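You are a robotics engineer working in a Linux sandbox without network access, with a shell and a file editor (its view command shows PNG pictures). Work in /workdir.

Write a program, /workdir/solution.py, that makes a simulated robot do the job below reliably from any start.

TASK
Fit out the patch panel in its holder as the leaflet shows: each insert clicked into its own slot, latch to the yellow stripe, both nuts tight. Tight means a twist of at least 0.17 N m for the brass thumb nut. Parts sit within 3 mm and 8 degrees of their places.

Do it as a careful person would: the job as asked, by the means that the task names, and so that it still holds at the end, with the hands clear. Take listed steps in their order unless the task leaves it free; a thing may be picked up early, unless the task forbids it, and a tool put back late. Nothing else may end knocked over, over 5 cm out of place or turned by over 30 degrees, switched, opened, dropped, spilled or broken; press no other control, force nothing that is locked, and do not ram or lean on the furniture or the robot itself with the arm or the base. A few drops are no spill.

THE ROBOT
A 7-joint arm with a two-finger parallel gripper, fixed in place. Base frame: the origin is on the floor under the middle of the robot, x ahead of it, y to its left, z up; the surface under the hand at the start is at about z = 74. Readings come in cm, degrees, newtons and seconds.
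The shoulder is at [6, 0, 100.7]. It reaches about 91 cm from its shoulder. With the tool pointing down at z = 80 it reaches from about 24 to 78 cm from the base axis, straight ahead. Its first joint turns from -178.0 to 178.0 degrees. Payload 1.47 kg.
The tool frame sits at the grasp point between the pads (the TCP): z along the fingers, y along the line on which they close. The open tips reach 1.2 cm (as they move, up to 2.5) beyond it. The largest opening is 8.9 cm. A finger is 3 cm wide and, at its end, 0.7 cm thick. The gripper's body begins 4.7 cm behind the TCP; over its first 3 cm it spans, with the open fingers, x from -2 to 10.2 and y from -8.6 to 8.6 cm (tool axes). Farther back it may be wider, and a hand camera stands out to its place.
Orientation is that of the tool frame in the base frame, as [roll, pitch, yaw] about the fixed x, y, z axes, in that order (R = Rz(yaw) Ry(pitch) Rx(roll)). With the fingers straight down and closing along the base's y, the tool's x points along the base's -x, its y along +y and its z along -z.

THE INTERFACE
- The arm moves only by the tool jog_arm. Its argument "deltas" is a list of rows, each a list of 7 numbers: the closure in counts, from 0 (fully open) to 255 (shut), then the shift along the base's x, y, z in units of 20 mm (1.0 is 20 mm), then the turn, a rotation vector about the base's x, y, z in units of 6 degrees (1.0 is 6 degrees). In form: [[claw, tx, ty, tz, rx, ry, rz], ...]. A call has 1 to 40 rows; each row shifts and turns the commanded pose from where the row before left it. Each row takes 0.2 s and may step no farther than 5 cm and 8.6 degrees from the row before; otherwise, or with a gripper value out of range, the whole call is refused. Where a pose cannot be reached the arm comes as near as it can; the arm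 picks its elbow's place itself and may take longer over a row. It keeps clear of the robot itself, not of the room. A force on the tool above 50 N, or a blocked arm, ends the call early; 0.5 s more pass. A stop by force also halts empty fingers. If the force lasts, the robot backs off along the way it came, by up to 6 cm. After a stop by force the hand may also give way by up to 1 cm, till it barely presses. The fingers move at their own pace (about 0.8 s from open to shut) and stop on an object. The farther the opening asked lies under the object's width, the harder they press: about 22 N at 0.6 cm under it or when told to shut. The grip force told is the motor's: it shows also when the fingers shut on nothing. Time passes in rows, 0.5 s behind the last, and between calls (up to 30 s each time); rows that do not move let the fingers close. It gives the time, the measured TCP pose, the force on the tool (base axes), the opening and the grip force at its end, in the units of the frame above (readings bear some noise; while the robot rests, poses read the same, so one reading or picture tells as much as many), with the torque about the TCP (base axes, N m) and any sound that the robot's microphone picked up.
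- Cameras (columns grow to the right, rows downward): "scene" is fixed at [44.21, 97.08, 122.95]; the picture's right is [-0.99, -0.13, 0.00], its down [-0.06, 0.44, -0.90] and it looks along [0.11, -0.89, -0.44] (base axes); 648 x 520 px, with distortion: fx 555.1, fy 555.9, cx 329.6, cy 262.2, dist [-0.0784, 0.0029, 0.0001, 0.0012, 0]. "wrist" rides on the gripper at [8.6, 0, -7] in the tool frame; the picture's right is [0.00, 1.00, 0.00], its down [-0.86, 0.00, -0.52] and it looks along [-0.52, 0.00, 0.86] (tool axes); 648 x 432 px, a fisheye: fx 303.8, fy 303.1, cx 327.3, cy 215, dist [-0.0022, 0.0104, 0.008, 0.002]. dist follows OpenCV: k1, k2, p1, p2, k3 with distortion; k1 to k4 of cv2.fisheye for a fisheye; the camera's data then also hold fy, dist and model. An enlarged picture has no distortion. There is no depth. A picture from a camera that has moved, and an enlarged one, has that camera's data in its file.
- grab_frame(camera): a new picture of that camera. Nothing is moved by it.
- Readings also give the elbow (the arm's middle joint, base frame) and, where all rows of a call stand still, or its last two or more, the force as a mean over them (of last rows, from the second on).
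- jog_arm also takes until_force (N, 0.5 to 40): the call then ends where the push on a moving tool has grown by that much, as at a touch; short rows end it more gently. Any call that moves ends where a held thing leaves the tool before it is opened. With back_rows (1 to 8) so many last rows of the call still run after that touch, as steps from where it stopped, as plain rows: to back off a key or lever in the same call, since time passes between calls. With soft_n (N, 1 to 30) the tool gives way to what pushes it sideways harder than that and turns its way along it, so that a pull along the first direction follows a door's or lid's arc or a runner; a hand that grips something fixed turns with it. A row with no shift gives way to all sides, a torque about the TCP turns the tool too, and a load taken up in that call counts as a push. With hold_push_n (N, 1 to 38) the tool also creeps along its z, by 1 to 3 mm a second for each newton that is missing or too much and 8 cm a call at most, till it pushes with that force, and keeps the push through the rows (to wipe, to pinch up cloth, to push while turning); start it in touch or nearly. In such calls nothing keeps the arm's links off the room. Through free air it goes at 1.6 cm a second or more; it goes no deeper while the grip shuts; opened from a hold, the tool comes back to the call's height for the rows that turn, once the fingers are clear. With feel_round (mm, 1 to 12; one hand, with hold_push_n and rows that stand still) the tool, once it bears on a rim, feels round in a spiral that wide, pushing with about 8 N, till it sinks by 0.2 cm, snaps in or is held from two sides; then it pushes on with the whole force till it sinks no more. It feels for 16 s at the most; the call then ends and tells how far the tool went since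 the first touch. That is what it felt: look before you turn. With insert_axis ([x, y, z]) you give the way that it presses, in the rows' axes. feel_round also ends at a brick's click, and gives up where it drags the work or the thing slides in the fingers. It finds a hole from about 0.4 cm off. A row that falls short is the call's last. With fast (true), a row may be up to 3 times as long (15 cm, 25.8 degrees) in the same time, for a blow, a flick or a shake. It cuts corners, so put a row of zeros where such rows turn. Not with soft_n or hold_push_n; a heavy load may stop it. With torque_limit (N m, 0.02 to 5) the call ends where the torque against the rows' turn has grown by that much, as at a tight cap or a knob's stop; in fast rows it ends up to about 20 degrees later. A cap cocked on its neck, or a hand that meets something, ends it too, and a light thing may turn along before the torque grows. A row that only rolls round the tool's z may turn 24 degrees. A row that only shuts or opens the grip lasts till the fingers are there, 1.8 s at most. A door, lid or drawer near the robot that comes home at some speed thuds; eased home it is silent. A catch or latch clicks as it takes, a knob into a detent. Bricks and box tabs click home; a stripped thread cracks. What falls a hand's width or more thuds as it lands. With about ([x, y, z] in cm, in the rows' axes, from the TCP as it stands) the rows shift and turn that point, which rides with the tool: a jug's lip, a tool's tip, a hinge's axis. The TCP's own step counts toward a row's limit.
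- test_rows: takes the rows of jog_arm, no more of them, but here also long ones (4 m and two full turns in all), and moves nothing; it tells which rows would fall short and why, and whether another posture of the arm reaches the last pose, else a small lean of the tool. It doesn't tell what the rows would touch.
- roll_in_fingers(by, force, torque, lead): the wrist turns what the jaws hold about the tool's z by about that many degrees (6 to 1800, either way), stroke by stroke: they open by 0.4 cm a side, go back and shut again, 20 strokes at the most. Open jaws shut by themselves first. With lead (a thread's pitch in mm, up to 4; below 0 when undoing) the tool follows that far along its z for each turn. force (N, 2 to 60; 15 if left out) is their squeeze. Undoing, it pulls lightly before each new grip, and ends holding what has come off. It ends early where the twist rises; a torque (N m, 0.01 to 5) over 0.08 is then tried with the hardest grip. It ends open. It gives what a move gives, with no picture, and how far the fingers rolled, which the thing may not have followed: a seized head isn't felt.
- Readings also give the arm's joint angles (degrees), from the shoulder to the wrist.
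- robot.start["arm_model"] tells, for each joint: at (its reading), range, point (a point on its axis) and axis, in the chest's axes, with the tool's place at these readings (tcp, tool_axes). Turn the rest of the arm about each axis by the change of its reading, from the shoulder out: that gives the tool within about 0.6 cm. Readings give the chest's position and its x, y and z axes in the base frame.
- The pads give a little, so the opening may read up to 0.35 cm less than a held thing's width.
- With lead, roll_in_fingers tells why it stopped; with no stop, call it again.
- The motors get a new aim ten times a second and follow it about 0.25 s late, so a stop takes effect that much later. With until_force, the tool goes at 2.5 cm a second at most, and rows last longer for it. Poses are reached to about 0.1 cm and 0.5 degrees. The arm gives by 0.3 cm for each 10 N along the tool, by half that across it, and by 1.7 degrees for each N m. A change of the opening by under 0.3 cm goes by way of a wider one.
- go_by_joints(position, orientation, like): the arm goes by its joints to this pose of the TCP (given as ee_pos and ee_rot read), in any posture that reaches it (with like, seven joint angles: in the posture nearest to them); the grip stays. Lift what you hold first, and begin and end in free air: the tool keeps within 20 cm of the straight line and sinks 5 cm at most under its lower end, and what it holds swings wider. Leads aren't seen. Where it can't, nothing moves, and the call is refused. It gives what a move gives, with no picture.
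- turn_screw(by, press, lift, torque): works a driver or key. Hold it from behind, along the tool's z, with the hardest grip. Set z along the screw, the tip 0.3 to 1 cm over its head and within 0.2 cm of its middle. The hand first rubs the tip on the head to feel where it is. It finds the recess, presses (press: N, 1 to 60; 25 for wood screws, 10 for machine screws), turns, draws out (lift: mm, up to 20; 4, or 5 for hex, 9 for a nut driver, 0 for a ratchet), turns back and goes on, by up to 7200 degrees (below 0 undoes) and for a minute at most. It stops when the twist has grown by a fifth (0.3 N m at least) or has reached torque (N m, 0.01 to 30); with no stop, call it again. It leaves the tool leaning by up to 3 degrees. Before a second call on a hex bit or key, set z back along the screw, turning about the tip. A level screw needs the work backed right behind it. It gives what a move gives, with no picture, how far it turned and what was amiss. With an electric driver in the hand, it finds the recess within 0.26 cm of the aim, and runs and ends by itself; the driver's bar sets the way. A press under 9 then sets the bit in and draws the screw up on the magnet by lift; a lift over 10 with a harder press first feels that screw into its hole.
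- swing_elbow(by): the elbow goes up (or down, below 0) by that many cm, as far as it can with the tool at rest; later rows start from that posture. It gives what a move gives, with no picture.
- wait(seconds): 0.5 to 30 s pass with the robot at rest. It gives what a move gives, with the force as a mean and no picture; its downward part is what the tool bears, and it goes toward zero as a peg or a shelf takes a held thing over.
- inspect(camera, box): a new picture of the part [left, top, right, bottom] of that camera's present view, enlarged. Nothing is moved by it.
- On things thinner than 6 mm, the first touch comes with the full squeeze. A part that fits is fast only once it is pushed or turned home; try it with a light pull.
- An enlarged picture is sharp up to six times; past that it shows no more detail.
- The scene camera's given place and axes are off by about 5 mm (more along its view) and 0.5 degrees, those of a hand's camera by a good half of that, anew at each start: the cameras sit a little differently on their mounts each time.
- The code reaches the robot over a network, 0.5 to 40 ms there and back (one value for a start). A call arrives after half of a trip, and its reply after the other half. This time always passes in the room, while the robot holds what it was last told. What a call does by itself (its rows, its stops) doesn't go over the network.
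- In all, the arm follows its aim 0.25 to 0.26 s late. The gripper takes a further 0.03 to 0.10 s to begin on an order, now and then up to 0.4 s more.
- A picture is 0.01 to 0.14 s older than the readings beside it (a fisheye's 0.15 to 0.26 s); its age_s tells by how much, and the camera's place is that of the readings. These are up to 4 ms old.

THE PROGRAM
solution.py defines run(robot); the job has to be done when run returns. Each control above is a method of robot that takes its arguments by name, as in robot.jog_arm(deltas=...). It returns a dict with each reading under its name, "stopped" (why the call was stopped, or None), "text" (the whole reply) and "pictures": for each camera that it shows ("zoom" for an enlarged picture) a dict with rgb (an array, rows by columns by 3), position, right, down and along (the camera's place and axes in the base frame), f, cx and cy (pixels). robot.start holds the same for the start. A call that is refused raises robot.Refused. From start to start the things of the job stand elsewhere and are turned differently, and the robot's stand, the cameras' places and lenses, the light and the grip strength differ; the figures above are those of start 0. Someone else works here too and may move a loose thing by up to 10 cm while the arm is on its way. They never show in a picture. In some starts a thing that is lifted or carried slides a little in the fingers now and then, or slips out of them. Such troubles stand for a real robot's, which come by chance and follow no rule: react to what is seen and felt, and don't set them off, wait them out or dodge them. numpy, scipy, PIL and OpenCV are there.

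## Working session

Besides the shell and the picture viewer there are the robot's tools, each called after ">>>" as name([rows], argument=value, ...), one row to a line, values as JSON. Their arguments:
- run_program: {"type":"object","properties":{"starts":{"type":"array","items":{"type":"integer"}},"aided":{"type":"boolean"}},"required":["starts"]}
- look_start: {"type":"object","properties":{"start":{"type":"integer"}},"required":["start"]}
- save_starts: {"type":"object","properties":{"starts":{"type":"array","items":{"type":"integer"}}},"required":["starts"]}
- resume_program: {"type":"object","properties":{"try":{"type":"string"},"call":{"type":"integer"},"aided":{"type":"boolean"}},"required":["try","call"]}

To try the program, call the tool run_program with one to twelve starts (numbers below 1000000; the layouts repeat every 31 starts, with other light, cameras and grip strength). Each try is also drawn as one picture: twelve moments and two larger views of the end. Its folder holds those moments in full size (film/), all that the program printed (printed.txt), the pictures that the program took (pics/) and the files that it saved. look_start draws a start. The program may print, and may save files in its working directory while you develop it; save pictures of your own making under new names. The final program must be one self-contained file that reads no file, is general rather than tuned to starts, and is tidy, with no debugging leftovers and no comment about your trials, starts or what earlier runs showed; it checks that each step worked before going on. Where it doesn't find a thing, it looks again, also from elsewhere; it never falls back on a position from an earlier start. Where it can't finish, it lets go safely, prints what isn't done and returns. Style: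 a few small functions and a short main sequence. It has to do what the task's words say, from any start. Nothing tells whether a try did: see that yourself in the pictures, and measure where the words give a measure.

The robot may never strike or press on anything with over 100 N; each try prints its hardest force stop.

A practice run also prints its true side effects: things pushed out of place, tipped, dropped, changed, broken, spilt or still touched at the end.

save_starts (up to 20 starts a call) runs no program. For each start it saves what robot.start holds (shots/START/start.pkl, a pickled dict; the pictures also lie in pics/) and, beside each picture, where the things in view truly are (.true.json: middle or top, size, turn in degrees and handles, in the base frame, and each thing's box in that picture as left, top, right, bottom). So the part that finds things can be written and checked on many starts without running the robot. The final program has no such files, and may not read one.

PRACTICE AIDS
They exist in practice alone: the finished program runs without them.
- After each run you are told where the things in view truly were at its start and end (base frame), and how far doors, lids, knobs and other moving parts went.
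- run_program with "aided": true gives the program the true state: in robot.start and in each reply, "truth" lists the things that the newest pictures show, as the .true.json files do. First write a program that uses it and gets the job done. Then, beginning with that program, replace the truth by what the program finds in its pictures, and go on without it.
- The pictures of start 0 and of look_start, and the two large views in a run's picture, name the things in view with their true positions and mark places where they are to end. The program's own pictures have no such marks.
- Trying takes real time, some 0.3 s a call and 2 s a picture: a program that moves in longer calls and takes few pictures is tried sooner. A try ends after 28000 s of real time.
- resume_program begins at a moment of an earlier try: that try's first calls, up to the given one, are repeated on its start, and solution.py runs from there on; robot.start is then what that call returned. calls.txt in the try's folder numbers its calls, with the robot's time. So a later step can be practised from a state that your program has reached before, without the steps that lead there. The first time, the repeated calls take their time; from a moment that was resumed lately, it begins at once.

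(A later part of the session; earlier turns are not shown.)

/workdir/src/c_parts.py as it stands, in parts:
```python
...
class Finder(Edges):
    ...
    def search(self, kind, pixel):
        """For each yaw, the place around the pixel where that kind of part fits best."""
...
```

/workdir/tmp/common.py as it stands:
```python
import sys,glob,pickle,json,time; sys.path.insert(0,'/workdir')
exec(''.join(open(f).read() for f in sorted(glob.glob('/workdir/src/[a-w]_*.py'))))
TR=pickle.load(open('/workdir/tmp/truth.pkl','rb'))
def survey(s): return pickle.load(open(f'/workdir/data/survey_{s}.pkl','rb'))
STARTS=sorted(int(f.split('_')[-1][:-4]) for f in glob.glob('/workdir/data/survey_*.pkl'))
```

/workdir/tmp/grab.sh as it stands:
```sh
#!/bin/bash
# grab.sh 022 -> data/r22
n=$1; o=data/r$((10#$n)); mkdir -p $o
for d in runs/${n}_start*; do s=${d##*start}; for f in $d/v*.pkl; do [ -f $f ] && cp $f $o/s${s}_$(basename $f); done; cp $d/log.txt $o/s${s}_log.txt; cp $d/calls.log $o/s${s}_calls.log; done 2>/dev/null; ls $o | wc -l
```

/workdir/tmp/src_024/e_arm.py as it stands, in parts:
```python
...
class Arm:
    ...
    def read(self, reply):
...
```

>>> run_program(starts=[207,1002,1016,1007,1017,1014,1018,1010,1013], aided=true)

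```text
start 207: the program ran to its end; ended at 994 s after 493 calls; force stops 0; side effects: none; picture: runs/026_start207/film.png
truly, at the start (base frame, cm): cable bar middle [68.8, 21.2, 74.5], turned -90.0 degrees; long spacer middle [54.5, 43.8, 75.8], turned 132.0 degrees; long spacer middle [46.0, 33.0, 75.8], turned 112.0 degrees; blue keystone jack middle [47.0, 16.5, 75.6], turned 62.0 degrees; yellow keystone jack middle [53.6, 28.4, 75.6], turned 149.0 degrees; blank insert middle [54.1, -0.5, 75.2], turned -120.0 degrees; red keystone jack middle [64.6, 42.1, 75.6], turned -22.0 degrees; green keystone jack middle [76.3, 3.0, 75.6], turned 158.0 degrees; white keystone jack middle [57.0, 4.0, 75.6], turned -33.0 degrees; blank insert middle [44.8, 28.1, 75.2], turned 160.0 degrees; orange keystone jack middle [61.9, 47.7, 75.6], turned 51.0 degrees; brass thumb nut middle [69.8, 41.2, 74.7], turned -54.0 degrees; brass thumb nut middle [80.9, 3.2, 74.7], turned -37.0 degrees; orange patch lead middle [54.5, -17.3, 74.3]; first orange patch plug middle [64.1, -12.7, 74.5], turned -90.0 degrees; patch panel middle [62.5, 26.0, 78.6], turned -90.0 degrees
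truly, at the end (base frame, cm): cable bar middle [62.5, 26.1, 80.3], turned -90.0 degrees; long spacer middle [62.5, 14.8, 78.0], turned 112.0 degrees; long spacer middle [62.5, 37.4, 78.0], turned 112.0 degrees; blue keystone jack middle [62.6, 34.8, 77.0], turned -90.0 degrees; yellow keystone jack middle [62.6, 32.3, 77.0], turned -90.0 degrees; blank insert middle [62.6, 29.8, 76.6], turned -90.0 degrees; red keystone jack middle [62.6, 27.3, 77.0], turned -90.0 degrees; green keystone jack middle [62.6, 24.8, 77.0], turned -91.0 degrees; white keystone jack middle [62.6, 22.3, 77.0], turned -90.0 degrees; blank insert middle [62.6, 19.8, 76.6], turned -90.0 degrees; orange keystone jack middle [62.6, 17.3, 77.0], turned -90.0 degrees; brass thumb nut middle [62.5, 14.8, 81.5], turned -29.0 degrees; brass thumb nut middle [62.5, 37.4, 81.5], turned 166.0 degrees; patch panel middle [62.5, 26.1, 78.6], turned -90.0 degrees; patch panel leaflet middle [87.2, 28.5, 87.3], turned -83.0 degrees; first orange patch plug latch middle [65.5, -12.7, 75.0], turned to -0.0 degrees (shut 0.0, open 8.0)
truly, parts that move: first orange patch plug latch turns from 0 (shut) to 8 (open) degrees: -0 at the start, -0 to -0 on the way, -0 at the end; second orange patch plug latch turns from 0 (shut) to 8 (open) degrees: -0 at the start, -0 to -0 on the way, -0 at the end
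red jack: the fingers are empty
calls 493 sim 994.0 real 1815 cpu 298 MB 382

start 1002: the program ran to its end; ended at 752 s after 409 calls; force stops 0; side effects: none; picture: runs/026_start1002/film.png
truly, at the start (base frame, cm): cable bar middle [53.7, 8.3, 74.5], turned -86.0 degrees; long spacer middle [40.1, 14.9, 75.8], turned 1.0 degrees; long spacer middle [58.0, 0.6, 75.8], turned -17.0 degrees; blue keystone jack middle [66.8, -21.9, 75.6], turned -58.0 degrees; yellow keystone jack middle [69.7, 22.2, 75.6], turned 14.0 degrees; blank insert middle [71.3, -23.0, 75.2], turned 118.0 degrees; red keystone jack middle [37.0, 10.7, 75.6], turned 14.0 degrees; green keystone jack middle [44.9, 1.0, 75.6], turned -36.0 degrees; white keystone jack middle [60.2, -6.5, 75.6], turned 102.0 degrees; blank insert middle [49.3, 17.3, 75.2], turned 107.0 degrees; orange keystone jack middle [57.5, 34.9, 75.6], turned 136.0 degrees; brass thumb nut middle [44.4, 6.3, 74.7], turned 38.0 degrees; brass thumb nut middle [63.0, -15.7, 74.7], turned 59.0 degrees; patch panel middle [62.5, 11.0, 78.6], turned -90.0 degrees
truly, at the end (base frame, cm): cable bar middle [62.5, 11.1, 80.3], turned -90.0 degrees; long spacer middle [62.5, 22.4, 78.0], turned -15.0 degrees; long spacer middle [62.4, -0.2, 78.0], turned 69.0 degrees; blue keystone jack middle [62.6, 19.8, 77.0], turned -90.0 degrees; yellow keystone jack middle [62.6, 17.3, 77.0], turned -90.0 degrees; blank insert middle [62.5, 4.8, 76.6], turned -90.0 degrees; red keystone jack middle [62.6, 12.3, 77.0], turned -90.0 degrees; green keystone jack middle [62.6, 9.8, 77.0], turned -90.0 degrees; white keystone jack middle [62.6, 7.3, 77.0], turned -90.0 degrees; blank insert middle [62.6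, 14.8, 76.6], turned -90.0 degrees; orange keystone jack middle [62.5, 2.3, 77.0], turned -90.0 degrees; brass thumb nut middle [62.4, -0.2, 81.5], turned 48.0 degrees; brass thumb nut middle [62.5, 22.4, 81.5], turned 65.0 degrees; patch panel middle [62.5, 11.1, 78.6], turned -90.0 degrees; patch panel leaflet middle [85.9, 0.6, 87.3], turned -87.0 degrees; first orange patch plug latch middle [65.5, -27.7, 75.0], turned to -0.0 degrees (shut 0.0, open 8.0)
truly, parts that move: first orange patch plug latch turns from 0 (shut) to 8 (open) degrees: -0 at the start, -0 to -0 on the way, -0 at the end; second orange patch plug latch turns from 0 (shut) to 8 (open) degrees: -0 at the start, -0 to -0 on the way, -0 at the end
calls 409 sim 752.2 real 1422 cpu 168 MB 293

start 1016: the program ran to its end; ended at 828 s after 465 calls; force stops 0; side effects: none; picture: runs/026_start1016/film.png
truly, at the start (base frame, cm): cable bar middle [37.9, 33.9, 74.5], turned -142.0 degrees; long spacer middle [63.2, 40.6, 75.8], turned 35.0 degrees; long spacer middle [56.0, 18.7, 75.8], turned -20.0 degrees; blue keystone jack middle [75.1, 0.3, 75.6], turned 71.0 degrees; yellow keystone jack middle [55.4, 10.3, 75.6], turned -54.0 degrees; blank insert middle [48.5, -7.6, 75.2], turned 6.0 degrees; red keystone jack middle [64.9, 48.6, 75.6], turned 91.0 degrees; green keystone jack middle [50.6, 20.9, 75.6], turned -129.0 degrees; white keystone jack middle [50.8, 1.9, 75.6], turned -86.0 degrees; blank insert middle [44.1, 20.0, 75.2], turned 99.0 degrees; orange keystone jack middle [71.7, 6.9, 75.6], turned -113.0 degrees; brass thumb nut middle [67.7, 40.8, 74.7], turned -67.0 degrees; brass thumb nut middle [66.4, 2.6, 74.7], turned 61.0 degrees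; orange patch lead middle [54.5, -22.3, 74.3]; first orange patch plug middle [64.1, -17.7, 74.5], turned -90.0 degrees; second orange patch plug middle [64.1, -26.9, 74.5], turned -90.0 degrees
truly, at the end (base frame, cm): cable bar middle [62.5, 20.9, 80.3], turned 90.0 degrees; long spacer middle [62.4, 9.6, 78.0], turned 27.0 degrees; long spacer middle [62.5, 32.2, 78.0], turned -24.0 degrees; blue keystone jack middle [62.5, 29.7, 77.0], turned -90.0 degrees; yellow keystone jack middle [62.5, 27.2, 77.0], turned -90.0 degrees; blank insert middle [62.5, 14.7, 76.6], turned -90.0 degrees; red keystone jack middle [62.5, 22.2, 77.0], turned -90.0 degrees; green keystone jack middle [62.5, 19.7, 77.0], turned -90.0 degrees; white keystone jack middle [62.5, 17.2, 77.0], turned -90.0 degrees; blank insert middle [62.5, 24.7, 76.6], turned -90.0 degrees; orange keystone jack middle [62.5, 12.2, 77.0], turned -90.0 degrees; brass thumb nut middle [62.4, 9.7, 81.5], turned -135.0 degrees; brass thumb nut middle [62.4, 32.3, 81.5], turned -123.0 degrees; patch panel middle [62.4, 21.0, 78.6], turned -90.0 degrees; patch panel leaflet middle [87.3, 26.2, 87.3], turned -84.0 degrees; first orange patch plug latch middle [65.5, -17.7, 75.0], turned to -0.0 degrees (shut 0.0, open 8.0)
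truly, parts that move: first orange patch plug latch turns from 0 (shut) to 8 (open) degrees: -0 at the start, -0 to -0 on the way, -0 at the end; second orange patch plug latch turns from 0 (shut) to 8 (open) degrees: -0 at the start, -0 to -0 on the way, -0 at the end
calls 465 sim 827.9 real 1514 cpu 164 MB 294

start 1007: the program ran to its end; ended at 785 s after 410 calls; force stops 0; side effects: none; picture: runs/026_start1007/film.png
truly, at the start (base frame, cm): cable bar middle [53.5, 17.3, 74.5], turned -90.0 degrees; long spacer middle [63.3, 33.5, 75.8], turned -108.0 degrees; long spacer middle [74.0, -13.0, 75.8], turned 57.0 degrees; blue keystone jack middle [45.0, 18.5, 75.6], turned 81.0 degrees; yellow keystone jack middle [48.8, 11.1, 75.6], turned -79.0 degrees; blank insert middle [68.5, -0.2, 75.2], turned -127.0 degrees; red keystone jack middle [55.7, -2.6, 75.6], turned -179.0 degrees; green keystone jack middle [36.6, -3.7, 75.6], turned 135.0 degrees; white keystone jack middle [41.3, 8.7, 75.6], turned -18.0 degrees; blank insert middle [60.4, 44.9, 75.2], turned 55.0 degrees; orange keystone jack middle [57.4, 16.2, 75.6], turned 60.0 degrees; brass thumb nut middle [71.9, 34.7, 74.7], turned -29.0 degrees; brass thumb nut middle [50.8, -16.2, 74.7], turned 140.0 degrees; orange patch lead middle [54.5, -27.3, 74.3]; first orange patch plug middle [64.1, -22.7, 74.5], turned -90.0 degrees; second orange patch plug middle [64.1, -31.9, 74.5], turned -90.0 degrees
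truly, at the end (base frame, cm): cable bar middle [62.5, 16.1, 80.3], turned -90.0 degrees; long spacer middle [62.6, 27.4, 78.0], turned -128.0 degrees; long spacer middle [62.5, 4.7, 78.0], turned 88.0 degrees; blue keystone jack middle [62.6, 24.8, 77.0], turned -90.0 degrees; yellow keystone jack middle [62.6, 22.3, 77.0], turned -90.0 degrees; blank insert middle [62.6, 19.8, 76.6], turned -91.0 degrees; red keystone jack middle [62.6, 17.3, 77.0], turned -91.0 degrees; green keystone jack middle [62.6, 14.8, 77.0], turned -90.0 degrees; white keystone jack middle [62.6, 12.3, 77.0], turned -90.0 degrees; blank insert middle [62.6, 9.8, 76.6], turned -90.0 degrees; orange keystone jack middle [62.5, 7.3, 77.0], turned -90.0 degrees; brass thumb nut middle [62.4, 4.7, 81.5], turned -131.0 degrees; brass thumb nut middle [62.5, 27.3, 81.5], turned -38.0 degrees; patch panel middle [62.5, 16.0, 78.6], turned -90.0 degrees; patch panel leaflet middle [88.3, 15.6, 87.3], turned -98.0 degrees; first orange patch plug latch middle [65.5, -22.7, 75.0], turned to -0.0 degrees (shut 0.0, open 8.0)
truly, parts that move: first orange patch plug latch turns from 0 (shut) to 8 (open) degrees: -0 at the start, -0 to -0 on the way, -0 at the end
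calls 410 sim 785.0 real 1486 cpu 182 MB 297

start 1017: the program ran to its end; ended at 1530 s after 648 calls; force stops 0; side effects: none; picture: runs/026_start1017/film.png
truly, at the start (base frame, cm): cable bar middle [64.1, 9.8, 74.5], turned -87.0 degrees; long spacer middle [78.6, 39.8, 75.8], turned -102.0 degrees; long spacer middle [76.3, -9.1, 75.8], turned 163.0 degrees; blue keystone jack middle [59.7, 38.2, 75.6], turned -104.0 degrees; yellow keystone jack middle [48.9, 33.8, 75.6], turned 17.0 degrees; blank insert middle [58.3, 15.8, 75.2], turned -57.0 degrees; red keystone jack middle [65.9, 40.4, 75.6], turned 30.0 degrees; green keystone jack middle [80.9, 13.1, 75.6], turned 151.0 degrees; white keystone jack middle [80.3, -2.1, 75.6], turned 156.0 degrees; blank insert middle [53.7, 11.7, 75.2], turned 8.0 degrees; orange keystone jack middle [82.4, 42.5, 75.6], turned 0.0 degrees; brass thumb nut middle [64.2, 35.2, 74.7], turned -99.0 degrees; brass thumb nut middle [64.9, -14.3, 74.7], turned -172.0 degrees; red t-shirt middle [57.0, 68.0, 77.3]
truly, at the end (base frame, cm): cable bar middle [72.6, 16.0, 80.3], turned -90.0 degrees; long spacer middle [72.4, 4.6, 78.0], turned 164.0 degrees; long spacer middle [72.6, 27.3, 78.0], turned 172.0 degrees; blue keystone jack middle [72.6, 24.7, 77.0], turned -91.0 degrees; yellow keystone jack middle [72.6, 22.2, 77.0], turned -90.0 degrees; blank insert middle [72.6, 19.7, 76.6], turned -91.0 degrees; red keystone jack middle [72.6, 17.2, 77.0], turned -90.0 degrees; green keystone jack middle [72.6, 14.7, 77.0], turned -90.0 degrees; white keystone jack middle [72.6, 12.2, 77.0], turned -90.0 degrees; blank insert middle [72.6, 9.7, 76.6], turned -90.0 degrees; orange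 keystone jack middle [72.5, 7.2, 77.0], turned -91.0 degrees; brass thumb nut middle [72.4, 4.7, 81.5], turned 174.0 degrees; brass thumb nut middle [72.6, 27.3, 81.5], turned 26.0 degrees; patch panel middle [72.5, 16.0, 78.6], turned -90.0 degrees; patch panel leaflet middle [94.8, 10.0, 87.3], turned -89.0 degrees; first orange patch plug latch middle [75.5, -22.7, 75.0], turned to -0.0 degrees (shut 0.0, open 8.0)
truly, parts that move: first orange patch plug latch turns from 0 (shut) to 8 (open) degrees: -0 at the start, -0 to -0 on the way, -0 at the end
orange jack: the fingers are empty
white jack: the fingers are empty
green jack: the fingers are empty
calls 648 sim 1530.5 real 2593 cpu 642 MB 381

start 1014: the program ran to its end; ended at 767 s after 407 calls; force stops 0; side effects: none; picture: runs/026_start1014/film.png
truly, at the start (base frame, cm): cable bar middle [39.6, -4.5, 74.5], turned 71.0 degrees; long spacer middle [73.0, 34.9, 75.8], turned 166.0 degrees; long spacer middle [55.4, 8.9, 75.8], turned 73.0 degrees; blue keystone jack middle [70.9, -9.2, 75.6], turned -31.0 degrees; yellow keystone jack middle [56.2, 33.0, 75.6], turned 16.0 degrees; blank insert middle [45.8, 14.6, 75.2], turned -52.0 degrees; red keystone jack middle [69.0, 26.1, 75.6], turned -21.0 degrees; green keystone jack middle [53.0, -8.1, 75.6], turned 25.0 degrees; white keystone jack middle [58.6, -8.5, 75.6], turned 28.0 degrees; blank insert middle [51.5, 30.3, 75.2], turned -149.0 degrees; orange keystone jack middle [42.2, 19.5, 75.6], turned 65.0 degrees; brass thumb nut middle [61.5, 34.0, 74.7], turned 100.0 degrees; brass thumb nut middle [59.1, -14.3, 74.7], turned 13.0 degrees; patch panel middle [62.5, 11.0, 78.6], turned -90.0 degrees
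truly, at the end (base frame, cm): cable bar middle [62.5, 11.0, 80.3], turned 90.0 degrees; long spacer middle [62.5, -0.3, 78.0], turned 39.0 degrees; long spacer middle [62.6, 22.2, 78.0], turned 69.0 degrees; blue keystone jack middle [62.6, 19.7, 77.0], turned -90.0 degrees; yellow keystone jack middle [62.6, 17.2, 77.0], turned -90.0 degrees; blank insert middle [62.6, 4.7, 76.6], turned -90.0 degrees; red keystone jack middle [62.6, 12.2, 77.0], turned -90.0 degrees; green keystone jack middle [62.6, 9.7, 77.0], turned -90.0 degrees; white keystone jack middle [62.6, 7.2, 77.0], turned -90.0 degrees; blank insert middle [62.6, 14.7, 76.6], turned -90.0 degrees; orange keystone jack middle [62.5, 2.2, 77.0], turned -90.0 degrees; brass thumb nut middle [62.5, 22.3, 81.5], turned -127.0 degrees; brass thumb nut middle [62.4, -0.3, 81.5], turned -26.0 degrees; patch panel middle [62.5, 11.0, 78.6], turned -90.0 degrees; patch panel leaflet middle [87.5, 13.0, 87.3], turned -97.0 degrees; first orange patch plug latch middle [65.5, -27.7, 75.0], turned to -0.0 degrees (shut 0.0, open 8.0)
truly, parts that move: first orange patch plug latch turns from 0 (shut) to 8 (open) degrees: -0 at the start, -0 to -0 on the way, -0 at the end
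calls 407 sim 767.1 real 1480 cpu 204 MB 298

start 1018: the program ran to its end; ended at 770 s after 448 calls; force stops 0; side effects: none; picture: runs/026_start1018/film.png
truly, at the start (base frame, cm): cable bar middle [47.7, 5.2, 74.5], turned -18.0 degrees; long spacer middle [76.2, 5.3, 75.8], turned 46.0 degrees; long spacer middle [51.8, -11.5, 75.8], turned -147.0 degrees; blue keystone jack middle [49.6, -2.8, 75.6], turned -85.0 degrees; yellow keystone jack middle [65.1, 20.5, 75.6], turned -110.0 degrees; blank insert middle [55.9, -26.9, 75.2], turned 52.0 degrees; red keystone jack middle [76.8, 12.5, 75.6], turned 12.0 degrees; green keystone jack middle [58.7, -11.1, 75.6], turned 97.0 degrees; white keystone jack middle [61.1, -18.3, 75.6], turned -142.0 degrees; blank insert middle [63.1, 30.9, 75.2], turned 16.0 degrees; orange keystone jack middle [55.4, -2.7, 75.6], turned 153.0 degrees; brass thumb nut middle [51.6, 25.2, 74.7], turned 134.0 degrees; brass thumb nut middle [66.2, -22.0, 74.7], turned 104.0 degrees
truly, at the end (base frame, cm): cable bar middle [67.5, 0.9, 80.3], turned -90.0 degrees; long spacer middle [67.6, 12.3, 78.0], turned 35.0 degrees; long spacer middle [67.5, -10.3, 78.0], turned -111.0 degrees; blue keystone jack middle [67.6, 9.7, 77.0], turned -90.0 degrees; yellow keystone jack middle [67.6, 7.2, 77.0], turned -91.0 degrees; blank insert middle [67.6, 4.7, 76.6], turned -90.0 degrees; red keystone jack middle [67.6, 2.2, 77.0], turned -90.0 degrees; green keystone jack middle [67.6, -0.3, 77.0], turned -90.0 degrees; white keystone jack middle [67.6, -2.8, 77.0], turned -90.0 degrees; blank insert middle [67.6, -5.3, 76.6], turned -90.0 degrees; orange keystone jack middle [67.6, -7.8, 77.0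], turned -90.0 degrees; brass thumb nut middle [67.5, 12.3, 81.5], turned 82.0 degrees; brass thumb nut middle [67.5, -10.3, 81.5], turned 108.0 degrees; patch panel middle [67.5, 1.0, 78.6], turned -90.0 degrees; patch panel leaflet middle [91.3, -2.9, 87.3], turned -88.0 degrees; first orange patch plug latch middle [70.5, -37.7, 75.0], turned to -0.0 degrees (shut 0.0, open 8.0)
truly, parts that move: first orange patch plug latch turns from 0 (shut) to 8 (open) degrees: -0 at the start, -0 to -0 on the way, -0 at the end
calls 448 sim 769.6 real 1433 cpu 139 MB 293

start 1010: the program ran to its end; ended at 1123 s after 525 calls; force stops 0; side effects: none; picture: runs/026_start1010/film.png
truly, at the start (base frame, cm): cable bar middle [58.1, 1.6, 74.5], turned 178.0 degrees; long spacer middle [72.8, 42.5, 75.8], turned 59.0 degrees; long spacer middle [75.9, -1.8, 75.8], turned -21.0 degrees; blue keystone jack middle [71.3, -4.1, 75.6], turned 153.0 degrees; yellow keystone jack middle [50.0, 24.6, 75.6], turned -11.0 degrees; blank insert middle [41.8, 5.4, 75.2], turned 145.0 degrees; red keystone jack middle [40.6, 38.6, 75.6], turned 151.0 degrees; green keystone jack middle [58.9, 25.9, 75.6], turned 110.0 degrees; white keystone jack middle [75.4, 16.5, 75.6], turned 120.0 degrees; blank insert middle [39.2, 27.7, 75.2], turned -131.0 degrees; orange keystone jack middle [56.6, 41.8, 75.6], turned -133.0 degrees; brass thumb nut middle [74.5, 29.2, 74.7], turned 140.0 degrees; brass thumb nut middle [56.3, 13.9, 74.7], turned 90.0 degrees; patch panel middle [67.5, 21.0, 78.6], turned -90.0 degrees
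truly, at the end (base frame, cm): cable bar middle [67.6, 21.0, 80.3], turned -90.0 degrees; long spacer middle [67.5, 9.6, 78.0], turned 90.0 degrees; long spacer middle [67.6, 32.3, 78.0], turned -4.0 degrees; blue keystone jack middle [67.6, 29.7, 77.0], turned -90.0 degrees; yellow keystone jack middle [67.6, 27.2, 77.0], turned -90.0 degrees; blank insert middle [67.6, 14.7, 76.6], turned -89.0 degrees; red keystone jack middle [67.6, 22.2, 77.0], turned -90.0 degrees; green keystone jack middle [67.6, 19.7, 77.0], turned -91.0 degrees; white keystone jack middle [67.6, 17.2, 77.0], turned -90.0 degrees; blank insert middle [67.6, 24.7, 76.6], turned -90.0 degrees; orange keystone jack middle [67.6, 12.2, 77.0], turned -90.0 degrees; brass thumb nut middle [67.5, 9.7, 81.5], turned 131.0 degrees; brass thumb nut middle [67.5, 32.3, 81.5], turned 75.0 degrees; patch panel middle [67.5, 21.0, 78.6], turned -90.0 degrees; patch panel leaflet middle [92.6, 23.9, 87.3], turned -94.0 degrees; first orange patch plug latch middle [70.5, -17.7, 75.0], turned to -0.0 degrees (shut 0.0, open 8.0)
truly, parts that move: first orange patch plug latch turns from 0 (shut) to 8 (open) degrees: -0 at the start, -0 to -0 on the way, -0 at the end; second orange patch plug latch turns from 0 (shut) to 8 (open) degrees: -0 at the start, -0 to -0 on the way, -0 at the end
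nut: the fingers are empty
nut: the fingers are empty
nut: the fingers are empty
calls 525 sim 1123.3 real 1919 cpu 310 MB 383

start 1013: the program ran to its end; ended at 965 s after 451 calls; force stops 0; side effects: none; picture: runs/026_start1013/film.png
truly, at the start (base frame, cm): cable bar middle [68.8, 21.2, 74.5], turned -90.0 degrees; long spacer middle [54.5, 43.8, 75.8], turned 132.0 degrees; long spacer middle [46.0, 33.0, 75.8], turned 112.0 degrees; blue keystone jack middle [47.0, 16.5, 75.6], turned 62.0 degrees; yellow keystone jack middle [53.6, 28.4, 75.6], turned 149.0 degrees; blank insert middle [54.1, -0.5, 75.2], turned -120.0 degrees; red keystone jack middle [64.6, 42.1, 75.6], turned -22.0 degrees; green keystone jack middle [76.3, 3.0, 75.6], turned 158.0 degrees; white keystone jack middle [57.0, 4.0, 75.6], turned -33.0 degrees; blank insert middle [44.8, 28.1, 75.2], turned 160.0 degrees; orange keystone jack middle [61.9, 47.7, 75.6], turned 51.0 degrees; brass thumb nut middle [69.8, 41.2, 74.7], turned -54.0 degrees; brass thumb nut middle [80.9, 3.2, 74.7], turned -37.0 degrees; orange patch lead middle [54.5, -17.3, 74.3]; patch panel middle [62.5, 26.0, 78.6], turned -90.0 degrees; first orange patch plug middle [64.1, -12.7, 74.5], turned -90.0 degrees
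truly, at the end (base frame, cm): cable bar middle [62.5, 26.1, 80.3], turned -90.0 degrees; long spacer middle [62.5, 14.8, 78.0], turned 112.0 degrees; long spacer middle [62.6, 37.4, 78.0], turned 94.0 degrees; blue keystone jack middle [62.6, 34.8, 77.0], turned -91.0 degrees; yellow keystone jack middle [62.6, 32.3, 77.0], turned -90.0 degrees; blank insert middle [62.6, 19.8, 76.6], turned -90.0 degrees; red keystone jack middle [62.6, 27.3, 77.0], turned -90.0 degrees; green keystone jack middle [62.6, 24.8, 77.0], turned -90.0 degrees; white keystone jack middle [62.6, 22.3, 77.0], turned -90.0 degrees; blank insert middle [62.6, 29.8, 76.6], turned -90.0 degrees; orange keystone jack middle [62.6, 17.3, 77.0], turned -90.0 degrees; brass thumb nut middle [62.5, 37.4, 81.5], turned 21.0 degrees; brass thumb nut middle [62.5, 14.8, 81.5], turned -15.0 degrees; patch panel middle [62.5, 26.1, 78.6], turned -90.0 degrees; patch panel leaflet middle [87.2, 28.5, 87.3], turned -83.0 degrees; first orange patch plug latch middle [65.5, -12.7, 75.0], turned to -0.0 degrees (shut 0.0, open 8.0)
truly, parts that move: first orange patch plug latch turns from 0 (shut) to 8 (open) degrees: -0 at the start, -0 to -0 on the way, -0 at the end; second orange patch plug latch turns from 0 (shut) to 8 (open) degrees: -0 at the start, -0 to -0 on the way, -0 at the end
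calls 451 sim 964.7 real 1854 cpu 327 MB 298
```

```bash
cd /workdir && cp -r src tmp/src_026 && bash tmp/grab.sh 026; grep -h -E "TROUBLE|FELT|tight|DRAGGED" data/r26/*_log.txt | cut -c11-70 | sed 's/^ *//' | sort | uniq -c | sort -rn | head -30; grep -c "close look" data/r26/*_log.txt; grep -h "close look" data/r26/*_log.txt | grep None; grep -l leaf tmp/*.py | head; ls data | head -50
```

```text
290
      7 TROUBLE the fingers are empty
      3 tight True 0.25
      3 tight True 0.19
      2 tight True 0.1
      2 tight True 0.09
      1 tight True 0.32
      1 tight True 0.26
      1 tight True 0.24
      1 tight True 0.23
      1 tight True 0.22
      1 tight True 0.21
      1 tight True 0.2
      1 tight True 0.13
      1 FELT [-2.75, 0.4, 6.16] snap
      1 FELT [-2.57, -0.86, 4.4] snap
      1 FELT [-2.46, -1.59, 6.3] snap
      1 FELT [-2.45, 0.99, 6.53] 
      1 FELT [-2.41, -1.5, 6.54] 
      1 FELT [-2.19, -0.8, 5.44] snap
      1 FELT [-2.17, -0.28, 5.39] snap
      1 FELT [-2.17, -0.18, 5.22] snap
      1 FELT [-2.1, 0.56, 4.18] snap
      1 FELT [-2.03, -2.27, 4.9] snap
      1 FELT [-2.01, 1.91, 6.63] snap
      1 FELT [-1.96, -1.3, 4.77] snap
      1 FELT [-1.95, -1.03, 6.72] snap
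      1 FELT [-1.89, -0.11, 5.06] snap
      1 FELT [-1.84, 0.03, 7.25] 
      1 FELT [-1.76, 0.15, 4.03] snap
      1 FELT [-1.66, -0.23, 4.03] snap
data/r26/s1002_log.txt:16
data/r26/s1007_log.txt:15
data/r26/s1010_log.txt:18
data/r26/s1013_log.txt:17
data/r26/s1014_log.txt:15
data/r26/s1016_log.txt:15
data/r26/s1017_log.txt:24
data/r26/s1018_log.txt:14
data/r26/s207_log.txt:18
  55   131  close look yellow jack cost 0.6 fits None None
 211   425  close look spacer cost 3.8 fits None None
  38    98  close look red jack cost 1.5 fits None None
  59   154  close look red jack cost 8.6 moves None None
tmp/t2.py
hand
p207
r15
r18
r19
r21
r22
r24
r26
s19
survey_1.pkl
survey_12.pkl
survey_13.pkl
survey_17.pkl
survey_2.pkl
survey_23.pkl
survey_25.pkl
survey_26.pkl
survey_27.pkl
survey_29.pkl
survey_4.pkl
survey_6.pkl
survey_8.pkl
```

```bash
cd /workdir && grep -c FELT data/r26/*_log.txt | tr '\n' ' '; echo; grep -h -B3 -A1 FELT data/r26/s1002_log.txt data/r26/s1017_log.txt | cut -c1-130 | head -60; cat tmp/t2.py | head -30
```

```text
data/r26/s1002_log.txt:1 data/r26/s1007_log.txt:6 data/r26/s1010_log.txt:2 data/r26/s1013_log.txt:6 data/r26/s1014_log.txt:1 data/r26/s1016_log.txt:4 data/r26/s1017_log.txt:0 data/r26/s1018_log.txt:6 data/r26/s207_log.txt:3 
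  83   211  panel moved [0.04, -0.0, 0.0] -0.05 17
  86   214  over True [-0.02, -0.02, 1.46]
  87   216   press (-0.7, 12) True [-0.04, 0.09, 0.72] [-0.5, 0.3, 0.5] 
  88   218   FELT [-1.76, 0.15, 4.03] snap
  90   220 STEP blue jack -8.75
exec(open('tmp/common.py').read())
L=[]
for s in (29,17,27,8,2,6,4,26):
    d=survey(s); L.append(cv2.resize(d['tiles'][4]['rgb'][:,:,::-1],(480,480),interpolation=cv2.INTER_AREA)); cv2.putText(L[-1],str(s),(5,20),0,.7,(255,0,255),2)
cv2.imwrite('tmp/s1.png',np.vstack([np.hstack(L[:4]),np.hstack(L[4:])]))
L=[cv2.resize(survey(s)['leaf']['rgb'][::-1,::-1,::-1],(400,400),interpolation=cv2.INTER_AREA) for s in STARTS[:12]]
cv2.imwrite('tmp/s2.png',np.vstack([np.hstack(L[:4]),np.hstack(L[4:8]),np.hstack(L[8:])]))
```

```bash
cd /workdir && for s in 1007 1013 1018 1016; do grep -h -B2 -A2 FELT data/r26/s${s}_log.txt | grep -E "over|press|FELT" | cut -c1-100 | head -14; echo; done; sed -n '/^8[4-8] /,+1p' data/r26/s1002_calls.log | cut -c1-330
```

```text
  46   107  over True [-0.02, 0.04, 1.39]
  47   109   press (-0.7, 12) True [-0.04, 0.09, 0.84] [-0.1, 0.2, 0.5] 
  48   111   FELT [-1.38, -0.46, 4.4] snap
 113   250  over True [0.04, 0.0, 1.45]
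 114   252   press (-0.7, 12) True [0.02, 0.03, 0.76] [-0.4, 0.2, 0.6] 
 115   255   FELT [-2.17, -0.18, 5.22] snap
 130   276  over True [0.03, 0.01, 1.36]
 131   278   press (-0.7, 12) True [-0.04, 0.01, 0.73] [-1.7, -0.4, 0.2] 
 132   281   FELT [-2.17, -0.28, 5.39] snap
 166   328  over True [0.04, -0.02, 1.39]
 167   331   press (-0.7, 12) True [-0.04, 0.03, 0.72] [-0.3, 1.0, 0.8] 
 168   333   FELT [-1.89, -0.11, 5.06] snap
 192   389  over True [-0.02, 0.01, 1.44]
 193   391   press (-0.7, 12) True [-0.05, 0.03, 0.79] [0.0, 0.7, 0.0] 

  78   210  over True [0.02, -0.03, 1.43]
  79   212   press (-0.7, 12) True [-0.0, 0.01, 0.76] [-0.3, -1.1, 0.9] 
  80   215   FELT [-0.86, -2.15, 5.56] snap
  96   238  over True [0.02, -0.0, 1.36]
  97   240   press (-0.7, 12) True [0.0, -0.0, 0.74] [-0.2, 0.4, 0.7] 
  98   243   FELT [-2.03, -2.27, 4.9] snap
 124   312  over True [0.0, -0.04, 1.43]
 125   314   press (-0.7, 12) True [0.0, 0.12, 0.75] [-1.4, -0.1, 1.3] 
 126   318   FELT [-2.46, -1.59, 6.3] snap
 159   379  over True [0.02, 0.02, 1.42]
 160   381   press (-0.7, 12) True [0.03, 0.08, 0.74] [-1.0, -0.6, 0.4] 
 161   384   FELT [-1.63, -0.89, 5.49] snap
 178   443  over True [0.01, -0.04, 1.38]
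 179   446   press (-0.7, 12) True [0.02, 0.02, 0.7] [-0.9, 0.2, 0.4] 

  85   191  over True [0.04, -0.01, 1.36]
  86   194   press (-0.7, 12) True [-0.03, 0.04, 0.72] [0.5, -0.1, -0.5] 
  87   196   FELT [-1.66, -0.23, 4.03] snap
 106   224  over True [-0.02, 0.04, 1.44]
 107   226   press (-0.7, 12) True [-0.07, 0.04, 0.73] [-1.1, -0.2, 0.2] 
 108   229   FELT [-2.19, -0.8, 5.44] snap
 147   288  over True [0.03, 0.01, 1.41]
 148   291   press (-0.7, 12) True [-0.05, 0.09, 0.71] [-0.2, -0.1, 0.5] 
 149   293   FELT [-1.01, -1.05, 4.1] snap
 194   357  over True [-0.04, 0.03, 1.47]
 195   360   press (-0.7, 12) True [-0.11, 0.05, 0.72] [-0.8, -1.1, -0.2] 
 196   362   FELT [-2.1, 0.56, 4.18] snap
 212   387  over True [0.04, -0.04, 1.49]
 213   389   press (-0.7, 12) True [-0.02, 0.07, 0.79] [-0.8, 0.1, 0.5] 

  67   171  over True [-0.09, 0.0, 1.37]
  68   173   press (-0.7, 12) True [-0.07, 0.04, 0.69] [0.4, 0.2, -0.6] 
  69   175   FELT [-1.31, -0.48, 4.74] snap
 146   289  over True [0.04, -0.03, 1.43]
 147   291   press (-0.7, 12) True [-0.03, -0.04, 0.78] [-1.3, -0.9, 0.6] 
 148   295   FELT [-0.39, -2.39, 5.99] snap
 211   380  over True [0.0, -0.03, 1.4]
 212   382   press (-0.7, 12) True [-0.0, 0.08, 0.77] [-0.6, 0.0, 0.7] 
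 213   386   FELT [-2.75, 0.4, 6.16] snap
 289   509  over True [-0.0, -0.05, 1.62]
 290   510   press (0.6, 4) True [0.04, -0.08, 1.04] [-2.2, -2.6, 1.4] 
 291   528   FELT [-1.84, 0.03, 7.25] 
 292   529   press (-0.6, 4) True [-0.02, 0.09, 0.32] [0.1, 0.0, -0.2] 

84 211.9 jog_arm rows=3 {'until_force': 4} pos=[62.48, 17.18, 81.95] rot=[179.9, 0.0, 89.9] F=[0.3, 0.2, -0.9] Tz=[0.0, 0.01, 0.01] w=2.28 J7=-93.5  
         held yellow jack true-belief(tool)=[0.01, 0.02, 0.05] yaw -0.1 0
85 212.9 jog_arm rows=2 {'until_force': 4} pos=[62.58, 17.26, 81.95] rot=[179.9, 0.0, 89.9] F=[-0.2, -0.2, 0.0] Tz=[0.03, 0.0, -0.02] w=2.28 J7=-93.5  
         held yellow jack true-belief(tool)=[-0.07, 0.02, 0.05] yaw -0.1 0
86 214.1 jog_arm rows=3 {'until_force': 4} pos=[62.52, 17.25, 80.75] rot=[179.9, 0.0, 89.9] F=[0.0, 0.1, 0.6] Tz=[-0.06, 0.01, -0.01] w=2.28 J7=-94.0  
         held yellow jack true-belief(tool)=[-0.06, -0.02, 0.05] yaw -0.1 0
87 216.2 jog_arm rows=12 {'until_force': 12} pos=[62.64, 17.27, 80.01] rot=[-180.0, 0.0, 89.9] F=[-0.5, 0.3, 0.5] Tz=[0.0, 0.02, 0.01] w=2.28 J7=-94.4  stopped in row 8: the force on the tool changed by as much as was asked; the commanded pose now lies on the row's line, as far along as the tool got
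         held yellow jack true-belief(tool)=[0.02, 0.06, 0.01] yaw -0.1 0
88 218.1 jog_arm rows=3 {'hold_push_n': 8, 'feel_round': 3, 'insert_axis': [0, 0, -1]} pos=[62.63, 17.26, 79.3] rot=[-180.0, 0.1, 89.9] F=[-1.76, 0.15, 4.03] Tz=[0.04, -0.05, 0.01] w=2.28 J7=-94.8 snap stopped in row 3: it sank and bears again, or is held from two sides; the commanded pose is now the measured one
         held yellow jack true-belief(tool)=[0.03, -0.03, -0.0] yaw -0.1 0
```

```bash
cd /workdir && cat > tmp/h7.py <<'E'
exec(open('/workdir/tmp/v.py').read())
import re,collections
print(type(TR), list(TR)[:3] if isinstance(TR,dict) else len(TR))
t=TR[1]; print([x for x in (t if isinstance(t,list) else t.values()) if 'leaflet' in str(x)][:1])
L=collections.defaultdict(set)
for f in glob.glob('data/r*/s*_v*look.pkl'): s=int(re.search(r'/s(\d+)_',f)[1]); L[s%31].add(s)
print(sorted(L), 'missing', sorted(set(range(31))-set(L)-set(STARTS)))
E
python tmp/h7.py; ls data/r18 | head -3; ls data/r19 | head -3
```

```text
<class 'dict'> [0, 1, 2]
[]
[0, 1, 2, 3, 4, 5, 6, 7, 8, 9, 10, 11, 12, 13, 14, 15, 16, 17, 18, 19, 20, 21, 22, 23, 24, 25, 26, 27] missing [28, 30]
s124_v0029_look.pkl
s124_v0032_look.pkl
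s124_v0039_held.pkl
s167_ref0.pkl
s167_ref1.pkl
s167_ref2.pkl
```

```bash
cd /workdir; ls; cat build.sh; wc -l src/*.py; diff -r src tmp/src_026 && echo same
```

```text
build.sh
data
dev.py
lib0.py
pics
runs
sheet.py
shots
solution.py
src
start0
tmp
#!/bin/bash
# usage: build.sh [final | extra files...]   (default: the program with the debug wrapper)
cd /workdir
if [ "$1" = final ]; then cat src/[a-w]_*.py src/z_*.py > solution.py
else cat src/[a-w]_*.py src/z_*.py src/y_debug.py "$@" > solution.py; fi
python -c "import ast,sys;ast.parse(open('solution.py').read())" && wc -l solution.py
python -m pyflakes solution.py 2>/dev/null | head
  110 src/a_geom.py
   53 src/b_view.py
  403 src/c_parts.py
  115 src/d_panel.py
  173 src/e_arm.py
  180 src/f_cell.py
  288 src/g_pick.py
  127 src/h_fit.py
  169 src/i_lost.py
   33 src/x_data.py
   76 src/y_debug.py
   41 src/z_main.py
 1768 total
same
```

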